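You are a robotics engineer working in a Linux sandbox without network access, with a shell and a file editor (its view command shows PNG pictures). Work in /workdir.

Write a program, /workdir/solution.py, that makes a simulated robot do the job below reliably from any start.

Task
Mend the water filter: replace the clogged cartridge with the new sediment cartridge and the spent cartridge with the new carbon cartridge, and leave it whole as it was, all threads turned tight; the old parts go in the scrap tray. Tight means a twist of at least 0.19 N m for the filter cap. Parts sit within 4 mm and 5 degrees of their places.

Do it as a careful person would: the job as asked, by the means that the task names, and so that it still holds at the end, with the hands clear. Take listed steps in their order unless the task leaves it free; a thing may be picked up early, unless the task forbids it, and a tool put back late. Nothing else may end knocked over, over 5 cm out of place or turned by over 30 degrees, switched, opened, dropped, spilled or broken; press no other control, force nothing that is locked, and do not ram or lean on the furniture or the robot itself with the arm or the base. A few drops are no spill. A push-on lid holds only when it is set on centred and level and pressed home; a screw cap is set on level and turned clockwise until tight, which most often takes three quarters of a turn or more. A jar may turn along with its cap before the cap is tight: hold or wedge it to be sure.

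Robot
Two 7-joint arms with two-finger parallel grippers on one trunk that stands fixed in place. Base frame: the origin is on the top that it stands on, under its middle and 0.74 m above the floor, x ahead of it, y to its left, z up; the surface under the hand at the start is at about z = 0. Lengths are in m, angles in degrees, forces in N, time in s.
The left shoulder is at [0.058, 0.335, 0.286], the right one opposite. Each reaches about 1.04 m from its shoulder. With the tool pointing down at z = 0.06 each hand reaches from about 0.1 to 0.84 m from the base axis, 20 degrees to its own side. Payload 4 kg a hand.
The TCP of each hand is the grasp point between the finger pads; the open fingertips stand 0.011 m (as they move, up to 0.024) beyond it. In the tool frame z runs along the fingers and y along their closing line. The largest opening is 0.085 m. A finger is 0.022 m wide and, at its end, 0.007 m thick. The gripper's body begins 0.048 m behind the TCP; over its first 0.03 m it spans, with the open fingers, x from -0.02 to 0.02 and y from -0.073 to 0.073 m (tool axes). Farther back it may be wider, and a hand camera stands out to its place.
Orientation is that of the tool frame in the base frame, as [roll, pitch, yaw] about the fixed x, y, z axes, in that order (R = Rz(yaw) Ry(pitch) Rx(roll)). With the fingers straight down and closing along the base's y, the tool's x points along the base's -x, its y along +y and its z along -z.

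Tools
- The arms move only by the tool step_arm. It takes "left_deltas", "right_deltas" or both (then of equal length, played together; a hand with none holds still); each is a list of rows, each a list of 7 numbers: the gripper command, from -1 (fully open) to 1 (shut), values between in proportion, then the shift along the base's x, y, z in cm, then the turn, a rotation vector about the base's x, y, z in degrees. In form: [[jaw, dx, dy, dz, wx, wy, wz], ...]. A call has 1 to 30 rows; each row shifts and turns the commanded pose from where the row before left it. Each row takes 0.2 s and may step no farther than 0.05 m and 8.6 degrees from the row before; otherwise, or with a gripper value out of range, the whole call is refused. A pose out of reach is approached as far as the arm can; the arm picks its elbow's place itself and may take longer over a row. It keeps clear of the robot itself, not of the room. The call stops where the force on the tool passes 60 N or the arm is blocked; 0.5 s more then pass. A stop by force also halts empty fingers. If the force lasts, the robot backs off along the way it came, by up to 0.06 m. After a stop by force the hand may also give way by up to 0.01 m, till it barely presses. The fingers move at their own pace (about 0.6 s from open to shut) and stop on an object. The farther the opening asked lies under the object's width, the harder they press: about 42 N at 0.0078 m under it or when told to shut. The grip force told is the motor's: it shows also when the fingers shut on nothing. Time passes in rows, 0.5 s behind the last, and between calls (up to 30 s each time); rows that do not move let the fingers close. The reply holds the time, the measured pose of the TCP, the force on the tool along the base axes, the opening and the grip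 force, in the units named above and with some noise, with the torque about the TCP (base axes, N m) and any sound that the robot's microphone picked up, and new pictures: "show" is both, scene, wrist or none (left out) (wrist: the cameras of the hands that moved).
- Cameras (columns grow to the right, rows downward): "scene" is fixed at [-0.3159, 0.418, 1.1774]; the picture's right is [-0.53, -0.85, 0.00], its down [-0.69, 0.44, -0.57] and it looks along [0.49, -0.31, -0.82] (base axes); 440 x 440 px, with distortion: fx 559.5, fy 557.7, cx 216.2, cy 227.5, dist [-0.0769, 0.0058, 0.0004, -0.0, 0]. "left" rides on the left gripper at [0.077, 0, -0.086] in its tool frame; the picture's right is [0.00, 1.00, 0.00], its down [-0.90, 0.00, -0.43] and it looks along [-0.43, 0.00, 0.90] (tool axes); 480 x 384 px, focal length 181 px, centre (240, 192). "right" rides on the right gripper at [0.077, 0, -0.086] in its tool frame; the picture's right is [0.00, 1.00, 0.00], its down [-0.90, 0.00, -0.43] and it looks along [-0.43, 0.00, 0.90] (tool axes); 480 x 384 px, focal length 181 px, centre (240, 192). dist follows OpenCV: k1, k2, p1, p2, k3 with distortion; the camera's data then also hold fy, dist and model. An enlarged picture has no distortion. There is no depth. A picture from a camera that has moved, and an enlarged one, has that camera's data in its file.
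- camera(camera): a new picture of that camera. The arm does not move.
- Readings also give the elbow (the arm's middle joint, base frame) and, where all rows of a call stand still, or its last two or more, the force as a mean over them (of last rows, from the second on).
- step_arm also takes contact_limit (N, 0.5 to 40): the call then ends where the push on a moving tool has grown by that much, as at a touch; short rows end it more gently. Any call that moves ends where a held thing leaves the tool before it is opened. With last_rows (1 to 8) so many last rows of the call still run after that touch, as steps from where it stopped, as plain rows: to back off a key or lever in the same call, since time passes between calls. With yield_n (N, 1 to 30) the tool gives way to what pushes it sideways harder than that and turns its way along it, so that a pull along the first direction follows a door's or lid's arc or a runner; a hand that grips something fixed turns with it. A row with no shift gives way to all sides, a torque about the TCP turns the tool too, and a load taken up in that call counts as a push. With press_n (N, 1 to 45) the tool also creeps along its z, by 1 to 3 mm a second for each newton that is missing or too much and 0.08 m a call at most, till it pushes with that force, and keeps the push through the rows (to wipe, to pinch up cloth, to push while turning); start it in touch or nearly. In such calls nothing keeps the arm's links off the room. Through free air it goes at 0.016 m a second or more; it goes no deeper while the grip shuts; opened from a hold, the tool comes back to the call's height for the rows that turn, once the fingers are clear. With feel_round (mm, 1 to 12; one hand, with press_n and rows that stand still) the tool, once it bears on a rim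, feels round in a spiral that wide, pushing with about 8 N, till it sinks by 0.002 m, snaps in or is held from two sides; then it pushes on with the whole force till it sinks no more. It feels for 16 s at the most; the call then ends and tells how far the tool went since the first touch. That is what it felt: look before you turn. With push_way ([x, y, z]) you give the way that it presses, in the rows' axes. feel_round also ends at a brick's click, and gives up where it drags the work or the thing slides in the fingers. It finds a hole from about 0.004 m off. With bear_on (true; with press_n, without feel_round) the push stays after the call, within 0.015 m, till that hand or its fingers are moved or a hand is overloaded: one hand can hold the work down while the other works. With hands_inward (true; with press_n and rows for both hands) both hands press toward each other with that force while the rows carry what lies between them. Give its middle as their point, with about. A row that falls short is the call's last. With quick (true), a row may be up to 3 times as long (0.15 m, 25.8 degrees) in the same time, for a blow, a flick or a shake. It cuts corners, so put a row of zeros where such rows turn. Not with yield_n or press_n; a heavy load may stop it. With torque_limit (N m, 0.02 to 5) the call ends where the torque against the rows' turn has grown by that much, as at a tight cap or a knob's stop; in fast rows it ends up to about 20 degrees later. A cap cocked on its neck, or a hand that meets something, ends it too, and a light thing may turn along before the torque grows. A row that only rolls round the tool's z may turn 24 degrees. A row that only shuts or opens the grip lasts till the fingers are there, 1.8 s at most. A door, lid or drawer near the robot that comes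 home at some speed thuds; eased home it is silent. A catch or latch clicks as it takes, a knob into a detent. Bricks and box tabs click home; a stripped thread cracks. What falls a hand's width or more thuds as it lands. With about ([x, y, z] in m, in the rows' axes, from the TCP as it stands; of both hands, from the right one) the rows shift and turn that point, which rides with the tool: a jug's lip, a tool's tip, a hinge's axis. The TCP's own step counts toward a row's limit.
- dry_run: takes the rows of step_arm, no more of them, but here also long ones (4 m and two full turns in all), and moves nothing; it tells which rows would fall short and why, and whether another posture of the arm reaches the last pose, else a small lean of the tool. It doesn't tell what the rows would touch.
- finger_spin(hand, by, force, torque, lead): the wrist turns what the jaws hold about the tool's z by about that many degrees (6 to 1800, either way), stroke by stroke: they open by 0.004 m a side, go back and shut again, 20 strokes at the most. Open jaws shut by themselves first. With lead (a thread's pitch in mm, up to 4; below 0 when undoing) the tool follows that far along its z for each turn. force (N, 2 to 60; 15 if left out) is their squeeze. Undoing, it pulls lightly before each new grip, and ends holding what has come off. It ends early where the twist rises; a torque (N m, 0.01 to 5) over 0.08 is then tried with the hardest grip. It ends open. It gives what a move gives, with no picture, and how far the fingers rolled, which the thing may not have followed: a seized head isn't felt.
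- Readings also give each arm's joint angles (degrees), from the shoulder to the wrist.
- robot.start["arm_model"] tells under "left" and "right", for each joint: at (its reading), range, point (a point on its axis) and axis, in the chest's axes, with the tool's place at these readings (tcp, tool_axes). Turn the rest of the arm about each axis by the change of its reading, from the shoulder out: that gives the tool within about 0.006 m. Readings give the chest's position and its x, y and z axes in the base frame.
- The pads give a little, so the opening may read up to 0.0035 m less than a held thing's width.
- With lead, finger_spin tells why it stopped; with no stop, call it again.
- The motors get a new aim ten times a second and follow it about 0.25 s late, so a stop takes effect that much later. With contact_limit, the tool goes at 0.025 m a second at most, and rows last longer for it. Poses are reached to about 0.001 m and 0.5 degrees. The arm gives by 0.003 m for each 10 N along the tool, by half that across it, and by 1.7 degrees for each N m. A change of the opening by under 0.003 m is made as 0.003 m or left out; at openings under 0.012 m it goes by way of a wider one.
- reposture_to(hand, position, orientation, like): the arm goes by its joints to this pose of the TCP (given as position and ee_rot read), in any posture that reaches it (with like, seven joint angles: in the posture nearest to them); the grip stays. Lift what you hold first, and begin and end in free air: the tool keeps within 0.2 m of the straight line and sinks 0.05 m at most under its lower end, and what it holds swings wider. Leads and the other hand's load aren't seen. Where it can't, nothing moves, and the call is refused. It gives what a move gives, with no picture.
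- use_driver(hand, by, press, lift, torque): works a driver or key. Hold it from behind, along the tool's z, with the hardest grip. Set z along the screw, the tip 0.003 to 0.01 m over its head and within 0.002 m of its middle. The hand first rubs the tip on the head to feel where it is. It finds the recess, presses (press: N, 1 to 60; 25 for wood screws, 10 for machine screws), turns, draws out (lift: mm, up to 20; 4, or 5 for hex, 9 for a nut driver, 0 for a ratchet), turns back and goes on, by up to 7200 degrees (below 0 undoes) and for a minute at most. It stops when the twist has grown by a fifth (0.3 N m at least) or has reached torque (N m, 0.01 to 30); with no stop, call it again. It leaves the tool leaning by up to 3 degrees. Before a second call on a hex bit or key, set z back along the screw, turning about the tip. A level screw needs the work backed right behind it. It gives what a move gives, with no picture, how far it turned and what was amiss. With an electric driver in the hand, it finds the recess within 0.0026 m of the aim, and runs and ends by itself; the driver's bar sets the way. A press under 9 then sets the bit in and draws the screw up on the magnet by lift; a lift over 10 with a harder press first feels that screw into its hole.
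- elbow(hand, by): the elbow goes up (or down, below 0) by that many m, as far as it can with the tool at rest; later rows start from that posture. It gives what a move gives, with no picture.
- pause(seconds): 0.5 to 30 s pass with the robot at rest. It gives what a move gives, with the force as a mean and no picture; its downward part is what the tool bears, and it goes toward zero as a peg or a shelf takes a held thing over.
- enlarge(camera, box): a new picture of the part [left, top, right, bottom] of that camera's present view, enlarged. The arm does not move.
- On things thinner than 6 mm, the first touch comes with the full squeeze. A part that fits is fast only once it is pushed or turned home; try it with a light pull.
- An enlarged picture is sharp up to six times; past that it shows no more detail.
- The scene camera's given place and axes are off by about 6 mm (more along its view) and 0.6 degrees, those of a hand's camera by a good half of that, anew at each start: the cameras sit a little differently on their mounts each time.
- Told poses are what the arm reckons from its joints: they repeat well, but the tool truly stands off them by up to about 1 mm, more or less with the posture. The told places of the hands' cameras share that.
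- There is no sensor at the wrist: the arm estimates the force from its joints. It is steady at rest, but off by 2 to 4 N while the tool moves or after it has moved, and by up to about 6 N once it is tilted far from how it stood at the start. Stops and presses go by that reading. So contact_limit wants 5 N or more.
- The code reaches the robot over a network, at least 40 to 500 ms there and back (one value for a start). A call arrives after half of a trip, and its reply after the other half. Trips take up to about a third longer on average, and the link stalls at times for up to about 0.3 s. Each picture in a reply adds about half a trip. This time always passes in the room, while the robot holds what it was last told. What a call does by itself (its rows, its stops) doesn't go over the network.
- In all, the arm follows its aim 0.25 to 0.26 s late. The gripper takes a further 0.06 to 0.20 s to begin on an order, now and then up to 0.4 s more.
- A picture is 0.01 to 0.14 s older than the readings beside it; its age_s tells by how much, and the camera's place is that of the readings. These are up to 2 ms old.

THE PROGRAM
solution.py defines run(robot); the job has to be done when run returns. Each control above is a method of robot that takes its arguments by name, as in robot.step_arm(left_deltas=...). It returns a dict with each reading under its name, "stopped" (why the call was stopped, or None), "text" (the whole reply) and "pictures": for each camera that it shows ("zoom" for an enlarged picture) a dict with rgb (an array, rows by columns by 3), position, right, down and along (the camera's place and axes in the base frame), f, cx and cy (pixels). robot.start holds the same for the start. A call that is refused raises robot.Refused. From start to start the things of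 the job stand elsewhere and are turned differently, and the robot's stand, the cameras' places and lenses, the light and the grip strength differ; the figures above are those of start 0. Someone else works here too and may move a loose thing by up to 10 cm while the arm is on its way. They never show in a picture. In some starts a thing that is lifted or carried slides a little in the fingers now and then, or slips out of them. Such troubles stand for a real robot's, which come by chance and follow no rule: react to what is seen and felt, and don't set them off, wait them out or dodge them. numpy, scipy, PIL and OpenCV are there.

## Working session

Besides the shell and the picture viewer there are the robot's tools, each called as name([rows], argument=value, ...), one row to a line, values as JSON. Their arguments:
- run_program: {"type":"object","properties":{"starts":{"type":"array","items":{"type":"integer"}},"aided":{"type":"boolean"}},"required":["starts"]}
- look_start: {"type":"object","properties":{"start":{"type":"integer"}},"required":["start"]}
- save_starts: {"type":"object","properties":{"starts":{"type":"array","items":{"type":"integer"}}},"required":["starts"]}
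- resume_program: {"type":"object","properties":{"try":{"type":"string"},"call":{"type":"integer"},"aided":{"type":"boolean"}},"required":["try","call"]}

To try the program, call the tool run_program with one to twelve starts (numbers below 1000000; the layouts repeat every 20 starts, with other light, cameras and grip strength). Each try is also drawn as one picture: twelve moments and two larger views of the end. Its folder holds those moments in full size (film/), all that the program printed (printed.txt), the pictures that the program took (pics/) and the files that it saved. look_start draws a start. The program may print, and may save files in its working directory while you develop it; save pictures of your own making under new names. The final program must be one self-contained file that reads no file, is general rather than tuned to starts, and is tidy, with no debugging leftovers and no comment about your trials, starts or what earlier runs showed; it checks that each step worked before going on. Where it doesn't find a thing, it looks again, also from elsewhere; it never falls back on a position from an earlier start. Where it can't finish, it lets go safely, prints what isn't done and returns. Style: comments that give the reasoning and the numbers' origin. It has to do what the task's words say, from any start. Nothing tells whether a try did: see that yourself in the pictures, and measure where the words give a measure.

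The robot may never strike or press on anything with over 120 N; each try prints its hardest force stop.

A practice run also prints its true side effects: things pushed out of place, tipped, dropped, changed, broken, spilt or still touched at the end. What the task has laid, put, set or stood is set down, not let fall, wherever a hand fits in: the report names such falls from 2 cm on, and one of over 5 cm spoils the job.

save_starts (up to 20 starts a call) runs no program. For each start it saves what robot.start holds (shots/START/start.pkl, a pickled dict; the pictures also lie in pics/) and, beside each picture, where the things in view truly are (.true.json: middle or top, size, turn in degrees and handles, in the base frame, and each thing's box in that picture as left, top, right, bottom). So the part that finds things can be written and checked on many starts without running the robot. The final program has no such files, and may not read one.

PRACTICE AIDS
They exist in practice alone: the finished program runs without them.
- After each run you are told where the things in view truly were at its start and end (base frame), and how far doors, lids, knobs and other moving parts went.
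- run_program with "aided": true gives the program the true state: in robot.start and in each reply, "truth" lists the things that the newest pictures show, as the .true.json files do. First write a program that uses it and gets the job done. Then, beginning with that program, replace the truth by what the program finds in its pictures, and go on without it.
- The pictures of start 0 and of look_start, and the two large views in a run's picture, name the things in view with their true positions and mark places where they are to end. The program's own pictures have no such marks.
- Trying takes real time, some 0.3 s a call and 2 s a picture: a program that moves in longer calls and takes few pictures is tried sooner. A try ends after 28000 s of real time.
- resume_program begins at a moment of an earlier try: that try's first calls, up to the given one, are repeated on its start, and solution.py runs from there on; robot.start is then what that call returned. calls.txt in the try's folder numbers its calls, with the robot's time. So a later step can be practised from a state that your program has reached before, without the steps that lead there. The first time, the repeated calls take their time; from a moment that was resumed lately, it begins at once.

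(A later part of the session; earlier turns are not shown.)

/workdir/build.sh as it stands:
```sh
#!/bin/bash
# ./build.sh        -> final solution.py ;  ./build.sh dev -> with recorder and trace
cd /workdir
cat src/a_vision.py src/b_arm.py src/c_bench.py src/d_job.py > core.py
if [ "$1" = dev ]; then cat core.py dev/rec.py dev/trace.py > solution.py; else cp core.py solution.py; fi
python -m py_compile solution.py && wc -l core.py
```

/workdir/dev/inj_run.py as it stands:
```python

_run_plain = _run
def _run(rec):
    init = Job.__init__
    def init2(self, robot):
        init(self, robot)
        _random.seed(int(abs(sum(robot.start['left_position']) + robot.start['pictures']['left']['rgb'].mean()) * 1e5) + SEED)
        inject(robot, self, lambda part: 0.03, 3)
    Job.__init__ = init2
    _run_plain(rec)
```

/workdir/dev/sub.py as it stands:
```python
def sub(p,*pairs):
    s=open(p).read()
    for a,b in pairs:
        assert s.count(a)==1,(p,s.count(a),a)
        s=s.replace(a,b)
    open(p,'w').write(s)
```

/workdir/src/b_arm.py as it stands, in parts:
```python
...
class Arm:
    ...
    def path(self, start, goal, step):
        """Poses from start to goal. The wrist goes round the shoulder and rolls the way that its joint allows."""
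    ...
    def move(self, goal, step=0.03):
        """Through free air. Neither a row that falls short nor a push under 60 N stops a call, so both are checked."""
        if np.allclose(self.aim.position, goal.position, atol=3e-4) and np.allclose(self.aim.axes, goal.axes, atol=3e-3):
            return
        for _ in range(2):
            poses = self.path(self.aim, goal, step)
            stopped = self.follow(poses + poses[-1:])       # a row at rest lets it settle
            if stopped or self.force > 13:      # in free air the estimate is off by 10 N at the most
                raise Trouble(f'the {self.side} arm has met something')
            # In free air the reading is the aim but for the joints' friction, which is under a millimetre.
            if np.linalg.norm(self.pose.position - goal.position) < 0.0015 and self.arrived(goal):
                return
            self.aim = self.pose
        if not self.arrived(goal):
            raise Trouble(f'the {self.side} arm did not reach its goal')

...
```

run_program(starts=[21,22,23,24,25,26,27,28,30,31], aided=true)

```text
start 21: the program ran to its end; ended at 714 s after 345 calls; force stops 0; side effects: none; picture: runs/030_start21/film.png
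truly, at the start (base frame, m): sediment cartridge middle [0.237, 0.006, 0.063], turned -35.0 degrees; carbon cartridge middle [0.59, 0.193, 0.063], turned 39.0 degrees; filter cap middle [0.355, 0.008, 0.146], turned -90.0 degrees; filter cap middle [0.355, -0.108, 0.146], turned -90.0 degrees; clogged cartridge middle [0.355, 0.008, 0.101], turned -90.0 degrees; spent cartridge middle [0.355, -0.108, 0.101], turned -90.0 degrees; scrap tray top [0.345, -0.34, 0.004], turned -90.0 degrees; leaflet middle [0.588, -0.146, 0.133], turned -90.0 degrees; scrap tray middle [0.345, -0.34, 0.018], turned -90.0 degrees; water filter middle [0.383, -0.041, 0.068], turned -90.0 degrees
truly, at the end (base frame, m): sediment cartridge middle [0.355, 0.007, 0.101], turned -49.0 degrees; carbon cartridge middle [0.354, -0.109, 0.101], turned -2.0 degrees; filter cap middle [0.354, 0.008, 0.146], turned 179.0 degrees; filter cap middle [0.355, -0.108, 0.146], turned 180.0 degrees; clogged cartridge middle [0.387, -0.385, 0.067], turned -147.0 degrees; spent cartridge middle [0.387, -0.294, 0.067], turned -120.0 degrees; scrap tray top [0.345, -0.34, 0.004], turned -90.0 degrees
The filter is mended.
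end  713.7 #345

start 22: the program ran to its end; ended at 652 s after 348 calls; force stops 0; side effects: none; picture: runs/030_start22/film.png
truly, at the start (base frame, m): sediment cartridge middle [0.172, 0.135, 0.063], turned 153.0 degrees; carbon cartridge middle [0.34, 0.276, 0.063], turned 113.0 degrees; filter cap middle [0.305, 0.108, 0.146], turned -90.0 degrees; filter cap middle [0.305, -0.008, 0.146], turned -90.0 degrees; clogged cartridge middle [0.305, 0.108, 0.101], turned -90.0 degrees; spent cartridge middle [0.305, -0.008, 0.101], turned -90.0 degrees; scrap tray top [0.295, -0.24, 0.004], turned -90.0 degrees; water filter middle [0.333, 0.059, 0.068], turned -90.0 degrees; scrap tray middle [0.295, -0.24, 0.018], turned -90.0 degrees; leaflet middle [0.597, 0.15, 0.133], turned -90.0 degrees
truly, at the end (base frame, m): sediment cartridge middle [0.305, 0.107, 0.101], turned 170.0 degrees; carbon cartridge middle [0.305, -0.009, 0.101], turned 70.0 degrees; filter cap middle [0.305, 0.108, 0.146], turned 177.0 degrees; filter cap middle [0.305, -0.008, 0.146], turned -176.0 degrees; clogged cartridge middle [0.343, -0.285, 0.067], turned -138.0 degrees; spent cartridge middle [0.341, -0.196, 0.067], turned -119.0 degrees; scrap tray top [0.295, -0.24, 0.004], turned -90.0 degrees
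The filter is mended.
end  651.6 #348

start 23: the program ran to its end; ended at 669 s after 366 calls; force stops 0; side effects: none; picture: runs/030_start23/film.png
truly, at the start (base frame, m): sediment cartridge middle [0.195, 0.134, 0.063], turned -111.0 degrees; carbon cartridge middle [0.334, 0.245, 0.063], turned 86.0 degrees; filter cap middle [0.305, 0.108, 0.146], turned -90.0 degrees; filter cap middle [0.305, -0.008, 0.146], turned -90.0 degrees; clogged cartridge middle [0.305, 0.108, 0.101], turned -90.0 degrees; spent cartridge middle [0.305, -0.008, 0.101], turned -90.0 degrees; scrap tray top [0.295, -0.24, 0.004], turned -90.0 degrees; leaflet middle [0.582, 0.057, 0.133], turned -98.0 degrees; water filter middle [0.333, 0.059, 0.068], turned -90.0 degrees; scrap tray middle [0.295, -0.24, 0.018], turned -90.0 degrees
truly, at the end (base frame, m): sediment cartridge middle [0.304, 0.107, 0.101], turned -99.0 degrees; carbon cartridge middle [0.301, -0.009, 0.101], turned 50.0 degrees; filter cap middle [0.303, 0.108, 0.146], turned 79.0 degrees; filter cap middle [0.302, -0.008, 0.146], turned 177.0 degrees; clogged cartridge middle [0.334, -0.287, 0.067], turned -142.0 degrees; spent cartridge middle [0.334, -0.198, 0.067], turned -118.0 degrees; scrap tray top [0.295, -0.24, 0.004], turned -90.0 degrees
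 398.9 #244 Trying to screw on the first cap: the first cap is not where it was.
The filter is mended.
end  668.9 #366

start 24: the program ran to its end; ended at 678 s after 355 calls; force stops 0; side effects: none; picture: runs/030_start24/film.png
truly, at the start (base frame, m): sediment cartridge middle [0.137, 0.199, 0.063], turned 95.0 degrees; carbon cartridge middle [0.139, 0.006, 0.063], turned 102.0 degrees; filter cap middle [0.255, 0.008, 0.146], turned -90.0 degrees; filter cap middle [0.255, -0.108, 0.146], turned -90.0 degrees; clogged cartridge middle [0.255, 0.008, 0.101], turned -90.0 degrees; spent cartridge middle [0.255, -0.108, 0.101], turned -90.0 degrees; scrap tray top [0.245, -0.34, 0.004], turned -90.0 degrees; leaflet middle [0.517, -0.089, 0.133], turned -92.0 degrees; water filter middle [0.283, -0.041, 0.068], turned -90.0 degrees; scrap tray middle [0.245, -0.34, 0.018], turned -90.0 degrees
truly, at the end (base frame, m): sediment cartridge middle [0.255, 0.009, 0.101], turned 93.0 degrees; carbon cartridge middle [0.255, -0.107, 0.101], turned 74.0 degrees; filter cap middle [0.254, 0.008, 0.146], turned -153.0 degrees; filter cap middle [0.255, -0.108, 0.146], turned 175.0 degrees; clogged cartridge middle [0.294, -0.389, 0.067], turned -162.0 degrees; spent cartridge middle [0.292, -0.299, 0.067], turned -130.0 degrees; scrap tray top [0.245, -0.34, 0.004], turned -90.0 degrees
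The filter is mended.
end  677.4 #355

start 25: the program ran to its end; ended at 665 s after 365 calls; force stops 0; side effects: none; picture: runs/030_start25/film.png
truly, at the start (base frame, m): sediment cartridge middle [0.393, 0.311, 0.063], turned 78.0 degrees; carbon cartridge middle [0.218, 0.269, 0.063], turned 137.0 degrees; filter cap middle [0.255, 0.058, 0.146], turned -90.0 degrees; filter cap middle [0.255, -0.058, 0.146], turned -90.0 degrees; clogged cartridge middle [0.255, 0.058, 0.101], turned -90.0 degrees; spent cartridge middle [0.255, -0.058, 0.101], turned -90.0 degrees; scrap tray top [0.245, -0.29, 0.004], turned -90.0 degrees; leaflet middle [0.534, -0.041, 0.133], turned -99.0 degrees; water filter middle [0.283, 0.009, 0.068], turned -90.0 degrees; scrap tray middle [0.245, -0.29, 0.018], turned -90.0 degrees
truly, at the end (base frame, m): sediment cartridge middle [0.254, 0.058, 0.101], turned 27.0 degrees; carbon cartridge middle [0.255, -0.057, 0.101], turned 96.0 degrees; filter cap middle [0.255, 0.058, 0.146], turned -110.0 degrees; filter cap middle [0.255, -0.058, 0.146], turned 179.0 degrees; clogged cartridge middle [0.294, -0.331, 0.067], turned -152.0 degrees; spent cartridge middle [0.288, -0.243, 0.067], turned -123.0 degrees; scrap tray top [0.245, -0.29, 0.004], turned -90.0 degrees
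 400.8 #244 Trying to screw on the first cap: the first cap is not where it was.
The filter is mended.
end  664.5 #365

start 26: the program ran to its end; ended at 726 s after 352 calls; force stops 0; side effects: none; picture: runs/030_start26/film.png
truly, at the start (base frame, m): sediment cartridge middle [0.193, 0.145, 0.063], turned -26.0 degrees; carbon cartridge middle [0.348, 0.16, 0.063], turned 59.0 degrees; filter cap middle [0.305, 0.008, 0.146], turned -90.0 degrees; filter cap middle [0.305, -0.108, 0.146], turned -90.0 degrees; clogged cartridge middle [0.305, 0.008, 0.101], turned -90.0 degrees; spent cartridge middle [0.305, -0.108, 0.101], turned -90.0 degrees; scrap tray top [0.295, -0.34, 0.004], turned -90.0 degrees; leaflet middle [0.582, -0.045, 0.133], turned -96.0 degrees; water filter middle [0.333, -0.041, 0.068], turned -90.0 degrees; scrap tray middle [0.295, -0.34, 0.018], turned -90.0 degrees
truly, at the end (base frame, m): sediment cartridge middle [0.305, 0.009, 0.101], turned -47.0 degrees; carbon cartridge middle [0.305, -0.107, 0.101], turned 42.0 degrees; filter cap middle [0.305, 0.008, 0.146], turned 163.0 degrees; filter cap middle [0.305, -0.108, 0.146], turned 176.0 degrees; clogged cartridge middle [0.341, -0.383, 0.067], turned -154.0 degrees; spent cartridge middle [0.34, -0.293, 0.067], turned -124.0 degrees; scrap tray top [0.295, -0.34, 0.004], turned -90.0 degrees
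The filter is mended.
end  726.0 #352

start 27: the program ran to its end; ended at 654 s after 347 calls; force stops 0; side effects: none; picture: runs/030_start27/film.png
truly, at the start (base frame, m): sediment cartridge middle [0.355, 0.278, 0.063], turned 58.0 degrees; carbon cartridge middle [0.282, 0.237, 0.063], turned -127.0 degrees; filter cap middle [0.355, 0.108, 0.146], turned -90.0 degrees; filter cap middle [0.355, -0.008, 0.146], turned -90.0 degrees; clogged cartridge middle [0.355, 0.108, 0.101], turned -90.0 degrees; spent cartridge middle [0.355, -0.008, 0.101], turned -90.0 degrees; scrap tray top [0.345, -0.24, 0.004], turned -90.0 degrees; leaflet middle [0.619, 0.077, 0.133], turned -98.0 degrees; water filter middle [0.383, 0.059, 0.068], turned -90.0 degrees
truly, at the end (base frame, m): sediment cartridge middle [0.352, 0.108, 0.101], turned 32.0 degrees; carbon cartridge middle [0.355, -0.008, 0.101], turned -151.0 degrees; filter cap middle [0.354, 0.108, 0.146], turned -142.0 degrees; filter cap middle [0.355, -0.008, 0.146], turned -179.0 degrees; clogged cartridge middle [0.286, -0.19, 0.067], turned -99.0 degrees; spent cartridge middle [0.387, -0.286, 0.067], turned -129.0 degrees; scrap tray top [0.345, -0.24, 0.004], turned -90.0 degrees
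The filter is mended.
end  653.5 #347

start 28: the program ran to its end; ended at 648 s after 351 calls; force stops 0; side effects: none; picture: runs/030_start28/film.png
truly, at the start (base frame, m): sediment cartridge middle [0.235, 0.088, 0.063], turned 22.0 degrees; carbon cartridge middle [0.191, 0.275, 0.063], turned -90.0 degrees; filter cap middle [0.355, 0.058, 0.146], turned -90.0 degrees; filter cap middle [0.355, -0.058, 0.146], turned -90.0 degrees; clogged cartridge middle [0.355, 0.058, 0.101], turned -90.0 degrees; spent cartridge middle [0.355, -0.058, 0.101], turned -90.0 degrees; scrap tray top [0.345, -0.29, 0.004], turned -90.0 degrees; leaflet middle [0.625, 0.13, 0.133], turned -100.0 degrees; water filter middle [0.383, 0.009, 0.068], turned -90.0 degrees; scrap tray middle [0.345, -0.29, 0.018], turned -90.0 degrees
truly, at the end (base frame, m): sediment cartridge middle [0.355, 0.058, 0.101], turned 7.0 degrees; carbon cartridge middle [0.355, -0.059, 0.101], turned -119.0 degrees; filter cap middle [0.355, 0.058, 0.146], turned 177.0 degrees; filter cap middle [0.356, -0.058, 0.146], turned 179.0 degrees; clogged cartridge middle [0.387, -0.34, 0.067], turned -144.0 degrees; spent cartridge middle [0.386, -0.249, 0.067], turned -118.0 degrees; scrap tray top [0.345, -0.29, 0.004], turned -90.0 degrees
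The filter is mended.
end  647.5 #351

start 30: the program ran to its end; ended at 642 s after 347 calls; force stops 0; side effects: none; picture: runs/030_start30/film.png
truly, at the start (base frame, m): sediment cartridge middle [0.21, -0.026, 0.063], turned 138.0 degrees; carbon cartridge middle [0.466, 0.167, 0.063], turned -24.0 degrees; filter cap middle [0.355, -0.042, 0.146], turned -90.0 degrees; filter cap middle [0.355, -0.158, 0.146], turned -90.0 degrees; clogged cartridge middle [0.355, -0.042, 0.101], turned -90.0 degrees; spent cartridge middle [0.355, -0.158, 0.101], turned -90.0 degrees; scrap tray top [0.345, -0.39, 0.004], turned -90.0 degrees; leaflet middle [0.647, -0.033, 0.133], turned -91.0 degrees; water filter middle [0.383, -0.091, 0.068], turned -90.0 degrees; scrap tray middle [0.345, -0.39, 0.018], turned -90.0 degrees
truly, at the end (base frame, m): sediment cartridge middle [0.355, -0.042, 0.101], turned 121.0 degrees; carbon cartridge middle [0.355, -0.159, 0.101], turned -60.0 degrees; filter cap middle [0.354, -0.043, 0.146], turned 172.0 degrees; filter cap middle [0.355, -0.159, 0.146], turned 155.0 degrees; clogged cartridge middle [0.39, -0.44, 0.067], turned -152.0 degrees; spent cartridge middle [0.389, -0.35, 0.067], turned -123.0 degrees; scrap tray top [0.345, -0.39, 0.004], turned -90.0 degrees
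The filter is mended.
end  641.8 #347

start 31: the program ran to its end; ended at 662 s after 339 calls; force stops 0; side effects: none; picture: runs/030_start31/film.png
truly, at the start (base frame, m): sediment cartridge middle [0.424, 0.225, 0.063], turned -40.0 degrees; carbon cartridge middle [0.254, 0.234, 0.063], turned 154.0 degrees; filter cap middle [0.355, 0.058, 0.146], turned -90.0 degrees; filter cap middle [0.355, -0.058, 0.146], turned -90.0 degrees; clogged cartridge middle [0.355, 0.058, 0.101], turned -90.0 degrees; spent cartridge middle [0.355, -0.058, 0.101], turned -90.0 degrees; scrap tray top [0.345, -0.29, 0.004], turned -90.0 degrees; leaflet middle [0.659, 0.063, 0.133], turned -92.0 degrees; water filter middle [0.383, 0.009, 0.068], turned -90.0 degrees; scrap tray middle [0.345, -0.29, 0.018], turned -90.0 degrees
truly, at the end (base frame, m): sediment cartridge middle [0.355, 0.058, 0.101], turned -68.0 degrees; carbon cartridge middle [0.357, -0.058, 0.101], turned 128.0 degrees; filter cap middle [0.355, 0.058, 0.146], turned 139.0 degrees; filter cap middle [0.356, -0.058, 0.146], turned -179.0 degrees; clogged cartridge middle [0.39, -0.338, 0.067], turned -141.0 degrees; spent cartridge middle [0.389, -0.248, 0.067], turned -117.0 degrees; scrap tray top [0.345, -0.29, 0.004], turned -90.0 degrees
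The filter is mended.
end  661.7 #339
```

```bash
cd /workdir && ls runs | tail -12 && grep -n "sight \|sight_mouth\|=====\|TROUBLE\|lower" runs/030_start23/trace.txt | grep -- "->\|=====\|TROUBLE" | cut -c1-150 | sed -n 1,80p
```

```text
029_start13
029_start7
030_start21
030_start22
030_start23
030_start24
030_start25
030_start26
030_start27
030_start28
030_start30
030_start31
1:   0.0 #0 ===== find the things
12:  15.2 #5 ===== calibrate the right camera
27:  41.3 #20 ===== calibrate the left camera
44:  67.9 #36 ===== measure the sediment cartridge
52:  74.2 #40 ===== measure the carbon cartridge
60:  78.0 #43 ===== take off the first cap
68:  85.8 #47   -> sight left first cap [303.7, 108.6, 146.0] z 146.1 err [-1.3, 0.6, 0.0] tilt 0
73:  90.3 #51   -> sight left first cap [304.1, 108.5, 146.0] z 146.4 err [-0.9, 0.5, 0.0] tilt 0
104: 148.1 #76   -> lower left    True -1.0
117: 153.3 #82 ===== take off the second cap
125: 162.3 #86   -> sight left second cap [303.6, -7.8, 146.0] z 146.0 err [-1.4, 0.2, 0.0] tilt 0
131: 167.9 #91   -> sight left second cap [303.6, -7.5, 146.0] z 146.2 err [-1.4, 0.5, 0.0] tilt 0
161: 226.6 #115   -> lower left    True 0.2
174: 232.0 #121 ===== tell the old cartridges apart
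181: 237.8 #125   -> sight left clogged cartridge [303.1, 107.7, 100.5] z 101.0 err [-0.9, -0.3, -0.5] tilt 0
190: 253.0 #133   -> sight right spent cartridge [303.0, -7.7, 100.5] z 100.8 err [-0.0, 0.3, -0.5] tilt 0
191: 253.0 #134 ===== scrap the clogged cartridge
201: 257.2 #139   -> sight right clogged cartridge [304.5, 108.2, 100.5] z 100.8 err [0.5, 0.2, -0.5] tilt 0
207: 262.6 #144   -> sight right clogged cartridge [304.9, 108.2, 100.5] z 100.4 err [0.9, 0.2, -0.5] tilt 0
223: 281.2 #154   -> lower right    True -0.1
233: 285.1 #159 ===== scrap the spent cartridge
242: 290.4 #163   -> sight right spent cartridge [302.8, -7.8, 100.5] z 100.9 err [-0.2, 0.2, -0.5] tilt 0
247: 294.6 #167   -> sight right spent cartridge [303.1, -7.8, 100.5] z 100.5 err [0.1, 0.2, -0.5] tilt 0
262: 310.2 #176   -> lower right    True -0.5
273: 315.0 #182 ===== put in the sediment cartridge
285: 326.7 #188   -> sight left sediment cartridge [193.2, 134.9, 62.5] z 62.6 err [-1.8, 0.9, -0.5] tilt 0
292: 333.2 #194   -> sight left sediment cartridge [193.2, 135.2, 62.5] z 62.3 err [-1.8, 1.2, -0.5] tilt 0
304: 340.9 #201   -> sight_mouth left   [302.3, 108.0, 0.0]
309: 351.2 #204   -> lower left    True -0.0
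318: 355.6 #210   -> sight left sediment cartridge [303.6, 108.2, 100.5] z 101.1 err [-1.4, 0.2, -0.5] tilt 0
319: 355.6 #210 ===== put in the carbon cartridge
329: 359.1 #214   -> sight left carbon cartridge [333.0, 245.4, 62.5] z 62.9 err [-1.0, 0.4, -0.5] tilt 0
335: 364.4 #219   -> sight left carbon cartridge [332.9, 245.6, 62.5] z 62.6 err [-1.1, 0.6, -0.5] tilt 0
346: 372.4 #225   -> sight_mouth left   [300.8, -7.7, 0.0]
351: 383.1 #228   -> lower left    True -0.2
360: 387.6 #234   -> sight left carbon cartridge [300.0, -8.6, 100.5] z 101.1 err [-1.0, 0.4, -0.5] tilt 0
361: 387.6 #234 ===== screw on the first cap
371: 392.1 #238   -> sight left first cap [417.9, 321.1, 23.0] z 22.9 err [-2.1, 0.1, 0.0] tilt 0
378: 398.9 #244 !!!!! TROUBLE the first cap is not where it was
403: 417.3 #255   -> sight left first cap [483.1, 320.4, 23.0] z 22.9 err [-1.9, 0.4, 0.0] tilt 0
409: 423.1 #260   -> sight left first cap [483.1, 320.3, 23.0] z 23.2 err [-1.9, 0.3, 0.0] tilt 0
421: 432.4 #266   -> sight_mouth left   [302.6, 108.0, 0.0]
426: 441.2 #269   -> lower left    True 0.5
435: 445.6 #275   -> sight left first cap [301.8, 108.1, 155.0] z 155.4 err [-1.2, 1.1, 0.0] tilt 0
444: 452.8 #280   -> sight left first cap [301.7, 108.1, 155.0] z 155.2 err [-1.3, 1.1, 0.0] tilt 0
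449: 457.2 #284   -> sight left first cap [301.8, 108.1, 155.0] z 155.2 err [-1.2, 1.1, 0.0] tilt 0
469: 527.6 #303   -> sight left first cap [302.0, 107.9, 146.0] z 146.3 err [-1.0, -0.1, 0.0] tilt 0
470: 527.6 #303 ===== screw on the second cap
481: 534.2 #308   -> sight left second cap [358.1, 439.7, 23.0] z 23.0 err [-0.9, -0.3, 0.0] tilt 0
487: 540.2 #313   -> sight left second cap [358.3, 439.9, 23.0] z 23.2 err [-0.7, -0.1, 0.0] tilt 0
499: 549.5 #319   -> sight_mouth left   [300.5, -8.0, 0.0]
504: 558.6 #322   -> lower left    True 0.1
513: 562.9 #328   -> sight left second cap [300.7, -8.0, 155.0] z 155.2 err [-1.3, 0.0, 0.0] tilt 0
521: 569.0 #332   -> sight left second cap [300.5, -8.0, 155.0] z 155.2 err [-1.5, 0.0, 0.0] tilt 0
526: 573.4 #336   -> sight left second cap [300.7, -8.3, 155.0] z 155.4 err [-1.3, -0.3, 0.0] tilt 0
546: 644.6 #355   -> sight left second cap [300.5, -7.9, 146.0] z 146.4 err [-1.5, 0.1, 0.0] tilt 0
547: 644.6 #355 ===== check the scrap tray
563: 661.8 #364 ===== take the hands away
```

View /workdir/runs/030_start23/film.png

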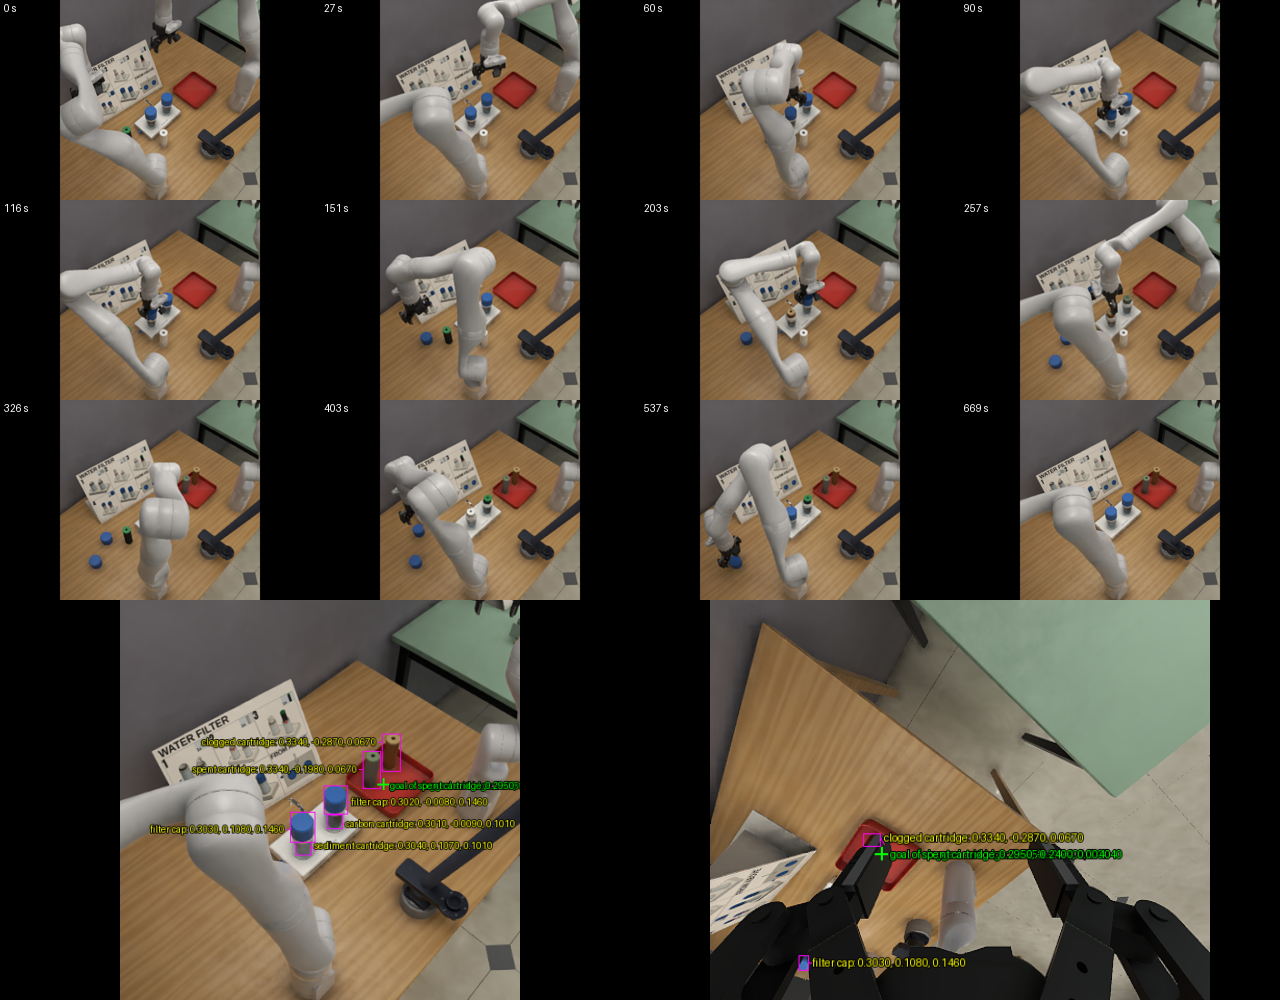

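```bash
cd /workdir && cat dev/build_inj.sh && cat dev/inject.py && awk 'length>120{print FILENAME":"FNR": "length}' src/*.py
```

```text
#!/bin/bash
cd /workdir; ./build.sh dev; echo "SEED = $1" >> solution.py; cat dev/inject.py dev/inj_run.py >> solution.py; python -m py_compile solution.py

# ---- development only: makes held parts slip out
import random as _random
def inject(robot, job, chance, most=99):
    """chance(part) = probability per second of holding"""
    step = robot.step_arm; state = dict(n=0)
    def step_arm(**kw):
        for arm in job.arms:
            rows = kw.get(arm.side + '_deltas')
            if rows and arm.held and state['n'] < most and 'press_n' not in kw:
                rows = [list(r) for r in rows]; z = arm.aim.position[2]
                for i in range(len(rows)):
                    if _random.random() < chance(arm.held) * 0.2:
                        rows += [[1, 0, 0, 0, 0, 0, 0]] * 0
                        for r in rows[i:]: r[0] = 1 - 2 * (2 * arm.held.radius + 0.005) / WIDE_OPEN
                        state['n'] += 1
                        print('INJECT', arm.held.name, np.round(arm.aim.position + np.sum([r[1:4] for r in rows[:i + 2]], 0) / 100, 2))
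                        _log('INJECT', arm.held.name)
                        r = step(**{**kw, arm.side + '_deltas': rows})
                        if not r['stopped']: step(**{arm.side + '_deltas': [[rows[-1][0], 0, 0, 0, 0, 0, 0]] * 2})
                        r2 = step(**{arm.side + '_deltas': [[1, 0, 0, 0, 0, 0, 0]] * 2})
                        r2 = dict(r2); r2['stopped'] = r['stopped']
                        return r2
        return step(**kw)
    robot.step_arm = step_arm
    return state
src/b_arm.py:209: 121
```

```bash
cd /workdir && cat dev/inj_run.py && python - <<'E'
import sys; sys.path.insert(0,'dev')
from sub import sub
sub('src/b_arm.py',("""        if np.allclose(self.aim.position, goal.position, atol=3e-4) and np.allclose(self.aim.axes, goal.axes, atol=3e-3):
            return
""","""        if np.abs(self.aim.position - goal.position).max() < 3e-4 and np.abs(self.aim.axes - goal.axes).max() < 3e-3:
            return
"""))
E
awk 'length>120{print FILENAME":"FNR": "length}' src/*.py; dev/build_inj.sh 41
```

```text
_run_plain = _run
def _run(rec):
    init = Job.__init__
    def init2(self, robot):
        init(self, robot)
        _random.seed(int(abs(sum(robot.start['left_position']) + robot.start['pictures']['left']['rgb'].mean()) * 1e5) + SEED)
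        inject(robot, self, lambda part: 0.03, 3)
    Job.__init__ = init2
    _run_plain(rec)
1647 core.py
```

run_program(starts=[40,41,42,43,44,49,52,53,55,58], aided=true)

```text
start 40: the program ran to its end; ended at 799 s after 433 calls; force stops 0; side effects: none; picture: runs/031_start40/film.png
truly, at the start (base frame, m): sediment cartridge middle [0.252, 0.265, 0.063], turned 91.0 degrees; carbon cartridge middle [0.332, 0.221, 0.063], turned 120.0 degrees; filter cap middle [0.255, 0.058, 0.146], turned -90.0 degrees; filter cap middle [0.255, -0.058, 0.146], turned -90.0 degrees; clogged cartridge middle [0.255, 0.058, 0.101], turned -90.0 degrees; spent cartridge middle [0.255, -0.058, 0.101], turned -90.0 degrees; scrap tray top [0.245, -0.29, 0.004], turned -90.0 degrees; leaflet middle [0.545, 0.035, 0.133], turned -85.0 degrees; water filter middle [0.283, 0.009, 0.068], turned -90.0 degrees; scrap tray middle [0.245, -0.29, 0.018], turned -90.0 degrees
truly, at the end (base frame, m): sediment cartridge middle [0.256, 0.057, 0.101], turned 57.0 degrees; carbon cartridge middle [0.257, -0.059, 0.101], turned 79.0 degrees; filter cap middle [0.256, 0.057, 0.146], turned -179.0 degrees; filter cap middle [0.256, -0.059, 0.146], turned 177.0 degrees; clogged cartridge middle [0.299, -0.332, 0.067], turned -152.0 degrees; spent cartridge middle [0.291, -0.249, 0.067], turned 151.0 degrees; scrap tray top [0.245, -0.292, 0.004], turned -90.0 degrees
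INJECT spent cartridge [ 0.28 -0.19  0.32]
 316.1 #173 heard thud
 318.5 #175 Trying to scrap the spent cartridge: the spent cartridge slipped out of the fingers.
The filter is mended.
end  799.1 #433

start 41: the program ran to its end; ended at 915 s after 433 calls; force stops 0; side effects: none; picture: runs/031_start41/film.png
truly, at the start (base frame, m): sediment cartridge middle [0.237, 0.006, 0.063], turned -35.0 degrees; carbon cartridge middle [0.59, 0.193, 0.063], turned 39.0 degrees; filter cap middle [0.355, 0.008, 0.146], turned -90.0 degrees; filter cap middle [0.355, -0.108, 0.146], turned -90.0 degrees; clogged cartridge middle [0.355, 0.008, 0.101], turned -90.0 degrees; spent cartridge middle [0.355, -0.108, 0.101], turned -90.0 degrees; scrap tray top [0.345, -0.34, 0.004], turned -90.0 degrees; leaflet middle [0.588, -0.146, 0.133], turned -90.0 degrees; scrap tray middle [0.345, -0.34, 0.018], turned -90.0 degrees; water filter middle [0.383, -0.041, 0.068], turned -90.0 degrees
truly, at the end (base frame, m): sediment cartridge middle [0.353, 0.008, 0.101], turned -48.0 degrees; carbon cartridge middle [0.355, -0.107, 0.101], turned 0.0 degrees; filter cap middle [0.354, 0.008, 0.146], turned 91.0 degrees; filter cap middle [0.355, -0.108, 0.146], turned 2.0 degrees; clogged cartridge middle [0.393, -0.383, 0.067], turned -147.0 degrees; spent cartridge middle [0.389, -0.293, 0.067], turned -119.0 degrees; scrap tray top [0.345, -0.34, 0.004], turned -90.0 degrees
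INJECT first cap [0.34 0.18 0.04]
INJECT second cap [ 0.26 -0.09  0.24]
 266.0 #117 heard thud
 269.2 #119 Trying to take off the second cap: the second cap slipped out of the fingers.
INJECT first cap [0.33 0.01 0.24]
 496.5 #252 heard thud
 499.5 #254 Trying to screw on the first cap: the first cap slipped out of the fingers.
The filter is mended.
end  914.5 #433

start 42: the program ran to its end; ended at 1068 s after 554 calls; force stops 0; side effects: none; picture: runs/031_start42/film.png
truly, at the start (base frame, m): sediment cartridge middle [0.172, 0.135, 0.063], turned 153.0 degrees; carbon cartridge middle [0.34, 0.276, 0.063], turned 113.0 degrees; filter cap middle [0.305, 0.108, 0.146], turned -90.0 degrees; filter cap middle [0.305, -0.008, 0.146], turned -90.0 degrees; clogged cartridge middle [0.305, 0.108, 0.101], turned -90.0 degrees; spent cartridge middle [0.305, -0.008, 0.101], turned -90.0 degrees; scrap tray top [0.295, -0.24, 0.004], turned -90.0 degrees; water filter middle [0.333, 0.059, 0.068], turned -90.0 degrees; scrap tray middle [0.295, -0.24, 0.018], turned -90.0 degrees; leaflet middle [0.597, 0.149, 0.133], turned -90.0 degrees
truly, at the end (base frame, m): sediment cartridge middle [0.306, 0.108, 0.101], turned 176.0 degrees; carbon cartridge middle [0.305, -0.007, 0.101], turned 70.0 degrees; filter cap middle [0.306, 0.108, 0.146], turned -163.0 degrees; filter cap middle [0.306, -0.008, 0.146], turned -176.0 degrees; clogged cartridge middle [0.338, -0.281, 0.067], turned -139.0 degrees; spent cartridge middle [0.338, -0.19, 0.067], turned -143.0 degrees; scrap tray top [0.295, -0.24, 0.004], turned -90.0 degrees
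 325.3 #167 Trying to scrap the spent cartridge: the spent cartridge slipped out of the fingers.
 390.1 #212 heard thud
 390.1 #212 Trying to put in the sediment cartridge: the sediment cartridge slipped out of the fingers.
INJECT sediment cartridge [0.3  0.23 0.32]
 456.7 #257 heard thud
 459.4 #259 Trying to put in the sediment cartridge: the sediment cartridge slipped out of the fingers.
INJECT sediment cartridge [0.07 0.21 0.32]
 546.8 #304 heard thud
 549.4 #306 Trying to put in the sediment cartridge: the sediment cartridge slipped out of the fingers.
INJECT sediment cartridge [0.18 0.08 0.32]
 588.3 #325 heard thud
 591.0 #327 Trying to put in the sediment cartridge: the sediment cartridge slipped out of the fingers.
The filter is mended.
end 1067.8 #554

start 43: the program ran to its end; ended at 330 s after 171 calls; force stops 0; side effects: sediment old was dropped, not set down; picture: runs/031_start43/film.png
truly, at the start (base frame, m): sediment cartridge middle [0.194, 0.134, 0.063], turned -111.0 degrees; carbon cartridge middle [0.334, 0.245, 0.063], turned 86.0 degrees; filter cap middle [0.305, 0.108, 0.146], turned -90.0 degrees; filter cap middle [0.305, -0.008, 0.146], turned -90.0 degrees; clogged cartridge middle [0.305, 0.108, 0.101], turned -90.0 degrees; spent cartridge middle [0.305, -0.008, 0.101], turned -90.0 degrees; scrap tray top [0.295, -0.24, 0.004], turned -90.0 degrees; leaflet middle [0.582, 0.058, 0.133], turned -98.0 degrees; water filter middle [0.333, 0.059, 0.068], turned -90.0 degrees; scrap tray middle [0.295, -0.24, 0.018], turned -90.0 degrees
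truly, at the end (base frame, m): sediment cartridge middle [0.194, 0.134, 0.063], turned -111.0 degrees; carbon cartridge middle [0.334, 0.245, 0.063], turned 86.0 degrees; filter cap middle [0.42, 0.321, 0.023], turned -142.0 degrees; filter cap middle [0.34, 0.441, 0.023], turned -107.0 degrees; clogged cartridge middle [0.435, 0.061, 0.02], turned 25.0 degrees; spent cartridge middle [0.305, -0.008, 0.101], turned -90.0 degrees
INJECT clogged cartridge [ 0.33 -0.02  0.32]
 284.7 #145 Trying to scrap the clogged cartridge: the clogged cartridge slipped out of the fingers.
 311.0 #160 Trying to scrap the clogged cartridge: no hand can get at the clogged cartridge.
 314.9 #161 Trying to scrap the clogged cartridge: no hand can get at the clogged cartridge.
 315.9 #162 Trying to scrap the clogged cartridge: no hand can get at the clogged cartridge.
 316.9 #163 Trying to scrap the clogged cartridge: no hand can get at the clogged cartridge.
 317.9 #164 Trying to scrap the clogged cartridge: no hand can get at the clogged cartridge.
 318.8 #165 Trying to scrap the clogged cartridge: no hand can get at the clogged cartridge.
 319.9 #166 Trying to scrap the clogged cartridge: no hand can get at the clogged cartridge.
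 320.8 #167 Trying to scrap the clogged cartridge: no hand can get at the clogged cartridge.
 321.8 #168 Trying to scrap the clogged cartridge: no hand can get at the clogged cartridge.
Not done: scrap the clogged cartridge, scrap the spent cartridge, put in the sediment cartridge, put in the carbon cartridge, screw on the first cap, screw on the second cap, check the scrap tray, take the hands away.
end  329.5 #171

start 44: the program ran to its end; ended at 212 s after 105 calls; force stops 0; side effects: none; picture: runs/031_start44/film.png
truly, at the start (base frame, m): sediment cartridge middle [0.137, 0.199, 0.063], turned 95.0 degrees; carbon cartridge middle [0.139, 0.006, 0.063], turned 102.0 degrees; filter cap middle [0.255, 0.008, 0.146], turned -90.0 degrees; filter cap middle [0.255, -0.108, 0.146], turned -90.0 degrees; clogged cartridge middle [0.255, 0.008, 0.101], turned -90.0 degrees; spent cartridge middle [0.255, -0.108, 0.101], turned -90.0 degrees; scrap tray top [0.245, -0.34, 0.004], turned -90.0 degrees; leaflet middle [0.517, -0.089, 0.133], turned -92.0 degrees; scrap tray middle [0.245, -0.34, 0.018], turned -90.0 degrees; water filter middle [0.283, -0.041, 0.068], turned -90.0 degrees
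truly, at the end (base frame, m): sediment cartridge middle [0.137, 0.199, 0.063], turned 95.0 degrees; carbon cartridge middle [0.139, 0.006, 0.063], turned 102.0 degrees; filter cap middle [0.663, 0.2, 0.029], turned 164.0 degrees; filter cap middle [0.255, -0.108, 0.146], turned -90.0 degrees; clogged cartridge middle [0.255, 0.008, 0.101], turned -90.0 degrees; spent cartridge middle [0.255, -0.108, 0.101], turned -90.0 degrees; scrap tray top [0.245, -0.34, 0.004], turned -90.0 degrees
INJECT first cap [0.3  0.11 0.24]
 158.9 #72 heard thud
 161.3 #74 Trying to take off the first cap: the first cap slipped out of the fingers.
 165.5 #78 Trying to take off the first cap: no hand can get at the first cap.
 171.3 #81 Trying to take off the first cap: no hand can get at the first cap.
 175.2 #84 Trying to take off the first cap: no hand can get at the first cap.
 179.1 #87 Trying to take off the first cap: no hand can get at the first cap.
 184.8 #90 Trying to take off the first cap: no hand can get at the first cap.
 188.7 #93 Trying to take off the first cap: no hand can get at the first cap.
 192.6 #96 Trying to take off the first cap: no hand can get at the first cap.
 198.4 #99 Trying to take off the first cap: no hand can get at the first cap.
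 202.2 #102 Trying to take off the first cap: no hand can get at the first cap.
Not done: take off the first cap, take off the second cap, tell the old cartridges apart, scrap the clogged cartridge, scrap the spent cartridge, put in the sediment cartridge, put in the carbon cartridge, screw on the first cap, screw on the second cap, check the scrap tray, take the hands away.
end  211.5 #105

start 49: the program ran to its end; ended at 687 s after 353 calls; force stops 0; side effects: none; picture: runs/031_start49/film.png
truly, at the start (base frame, m): sediment cartridge middle [0.251, 0.253, 0.063], turned 156.0 degrees; carbon cartridge middle [0.118, 0.112, 0.063], turned -140.0 degrees; filter cap middle [0.305, 0.108, 0.146], turned -90.0 degrees; filter cap middle [0.305, -0.008, 0.146], turned -90.0 degrees; clogged cartridge middle [0.305, 0.108, 0.101], turned -90.0 degrees; spent cartridge middle [0.305, -0.008, 0.101], turned -90.0 degrees; scrap tray top [0.295, -0.24, 0.004], turned -90.0 degrees; leaflet middle [0.56, 0.031, 0.133], turned -82.0 degrees; water filter middle [0.333, 0.059, 0.068], turned -90.0 degrees; scrap tray middle [0.295, -0.24, 0.018], turned -90.0 degrees
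truly, at the end (base frame, m): sediment cartridge middle [0.305, 0.108, 0.101], turned 136.0 degrees; carbon cartridge middle [0.304, -0.007, 0.101], turned -119.0 degrees; filter cap middle [0.305, 0.108, 0.146], turned 164.0 degrees; filter cap middle [0.305, -0.008, 0.146], turned 142.0 degrees; clogged cartridge middle [0.346, -0.288, 0.067], turned -141.0 degrees; spent cartridge middle [0.344, -0.198, 0.067], turned -117.0 degrees; scrap tray top [0.295, -0.24, 0.004], turned -90.0 degrees
INJECT sediment cartridge [0.3  0.11 0.2 ]
The filter is mended.
end  686.5 #353

start 52: the program ran to its end; ended at 908 s after 458 calls; force stops 0; side effects: none; picture: runs/031_start52/film.png
truly, at the start (base frame, m): sediment cartridge middle [0.087, 0.223, 0.063], turned -79.0 degrees; carbon cartridge middle [0.352, 0.245, 0.063], turned 42.0 degrees; filter cap middle [0.305, 0.108, 0.146], turned -90.0 degrees; filter cap middle [0.305, -0.008, 0.146], turned -90.0 degrees; clogged cartridge middle [0.305, 0.108, 0.101], turned -90.0 degrees; spent cartridge middle [0.305, -0.008, 0.101], turned -90.0 degrees; scrap tray top [0.295, -0.24, 0.004], turned -90.0 degrees; leaflet middle [0.562, 0.109, 0.133], turned -100.0 degrees; water filter middle [0.333, 0.059, 0.068], turned -90.0 degrees; scrap tray middle [0.295, -0.24, 0.018], turned -90.0 degrees
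truly, at the end (base frame, m): sediment cartridge middle [0.305, 0.108, 0.101], turned -34.0 degrees; carbon cartridge middle [0.302, -0.008, 0.101], turned 5.0 degrees; filter cap middle [0.304, 0.108, 0.146], turned 178.0 degrees; filter cap middle [0.303, -0.008, 0.146], turned 169.0 degrees; clogged cartridge middle [0.344, -0.19, 0.067], turned -108.0 degrees; spent cartridge middle [0.345, -0.28, 0.067], turned -133.0 degrees; scrap tray top [0.295, -0.24, 0.004], turned -90.0 degrees
INJECT sediment cartridge [0.09 0.22 0.3 ]
 390.5 #199 heard thud
 393.2 #201 Trying to put in the sediment cartridge: the sediment cartridge slipped out of the fingers.
INJECT sediment cartridge [0.21 0.35 0.15]
 426.2 #220 Trying to put in the sediment cartridge: the sediment cartridge slipped out of the fingers.
INJECT second cap [0.48 0.44 0.08]
 723.6 #371 Trying to screw on the second cap: the second cap slipped out of the fingers.
 743.1 #387 Trying to screw on the second cap: the second cap is not where it was.
The filter is mended.
end  908.1 #458

start 53: the program ran to its end; ended at 747 s after 370 calls; force stops 0; side effects: none; picture: runs/031_start53/film.png
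truly, at the start (base frame, m): sediment cartridge middle [0.222, 0.069, 0.063], turned -132.0 degrees; carbon cartridge middle [0.393, 0.255, 0.063], turned 67.0 degrees; filter cap middle [0.355, 0.058, 0.146], turned -90.0 degrees; filter cap middle [0.355, -0.058, 0.146], turned -90.0 degrees; clogged cartridge middle [0.355, 0.058, 0.101], turned -90.0 degrees; spent cartridge middle [0.355, -0.058, 0.101], turned -90.0 degrees; scrap tray top [0.345, -0.29, 0.004], turned -90.0 degrees; leaflet middle [0.631, -0.083, 0.133], turned -82.0 degrees; water filter middle [0.383, 0.009, 0.068], turned -90.0 degrees; scrap tray middle [0.345, -0.29, 0.018], turned -90.0 degrees
truly, at the end (base frame, m): sediment cartridge middle [0.354, 0.057, 0.101], turned -127.0 degrees; carbon cartridge middle [0.355, -0.057, 0.101], turned 27.0 degrees; filter cap middle [0.355, 0.058, 0.146], turned 176.0 degrees; filter cap middle [0.355, -0.058, 0.146], turned 159.0 degrees; clogged cartridge middle [0.394, -0.33, 0.067], turned -170.0 degrees; spent cartridge middle [0.392, -0.242, 0.067], turned -117.0 degrees; scrap tray top [0.345, -0.29, 0.004], turned -90.0 degrees
INJECT clogged cartridge [0.35 0.06 0.32]
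 285.9 #143 heard thud
 288.7 #145 Trying to scrap the clogged cartridge: the clogged cartridge slipped out of the fingers.
The filter is mended.
end  747.2 #370

start 55: the program ran to its end; ended at 729 s after 348 calls; force stops 0; side effects: none; picture: runs/031_start55/film.png
truly, at the start (base frame, m): sediment cartridge middle [0.206, 0.263, 0.063], turned -102.0 degrees; carbon cartridge middle [0.175, 0.08, 0.063], turned -117.0 degrees; filter cap middle [0.305, 0.108, 0.146], turned -90.0 degrees; filter cap middle [0.305, -0.008, 0.146], turned -90.0 degrees; clogged cartridge middle [0.305, 0.108, 0.101], turned -90.0 degrees; spent cartridge middle [0.305, -0.008, 0.101], turned -90.0 degrees; scrap tray top [0.295, -0.24, 0.004], turned -90.0 degrees; water filter middle [0.333, 0.059, 0.068], turned -90.0 degrees; leaflet middle [0.551, 0.076, 0.133], turned -86.0 degrees; scrap tray middle [0.295, -0.24, 0.018], turned -90.0 degrees
truly, at the end (base frame, m): sediment cartridge middle [0.304, 0.107, 0.101], turned -121.0 degrees; carbon cartridge middle [0.304, -0.008, 0.101], turned -107.0 degrees; filter cap middle [0.304, 0.108, 0.146], turned 178.0 degrees; filter cap middle [0.304, -0.008, 0.146], turned -135.0 degrees; clogged cartridge middle [0.342, -0.281, 0.067], turned -141.0 degrees; spent cartridge middle [0.343, -0.191, 0.067], turned -116.0 degrees; scrap tray top [0.295, -0.24, 0.004], turned -90.0 degrees
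INJECT spent cartridge [ 0.3  -0.01  0.17]
The filter is mended.
end  728.4 #348

start 58: the program ran to its end; ended at 679 s after 358 calls; force stops 0; side effects: none; picture: runs/031_start58/film.png
truly, at the start (base frame, m): sediment cartridge middle [0.231, 0.421, 0.063], turned 142.0 degrees; carbon cartridge middle [0.28, 0.289, 0.063], turned 15.0 degrees; filter cap middle [0.255, 0.158, 0.146], turned -90.0 degrees; filter cap middle [0.255, 0.042, 0.146], turned -90.0 degrees; clogged cartridge middle [0.255, 0.158, 0.101], turned -90.0 degrees; spent cartridge middle [0.255, 0.042, 0.101], turned -90.0 degrees; scrap tray top [0.245, -0.19, 0.004], turned -90.0 degrees; leaflet middle [0.482, -0.003, 0.133], turned -90.0 degrees; water filter middle [0.283, 0.109, 0.068], turned -90.0 degrees; scrap tray middle [0.245, -0.19, 0.018], turned -90.0 degrees
truly, at the end (base frame, m): sediment cartridge middle [0.255, 0.158, 0.101], turned 74.0 degrees; carbon cartridge middle [0.255, 0.041, 0.101], turned -25.0 degrees; filter cap middle [0.255, 0.158, 0.146], turned 175.0 degrees; filter cap middle [0.255, 0.042, 0.146], turned 157.0 degrees; clogged cartridge middle [0.292, -0.142, 0.067], turned -112.0 degrees; spent cartridge middle [0.296, -0.231, 0.067], turned -125.0 degrees; scrap tray top [0.245, -0.19, 0.004], turned -90.0 degrees
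INJECT second cap [0.26 0.04 0.17]
INJECT second cap [0.52 0.32 0.06]
 231.6 #113 Trying to take off the second cap: the second cap slipped out of the fingers.
INJECT spent cartridge [0.25 0.04 0.17]
The filter is mended.
end  679.0 #358
```

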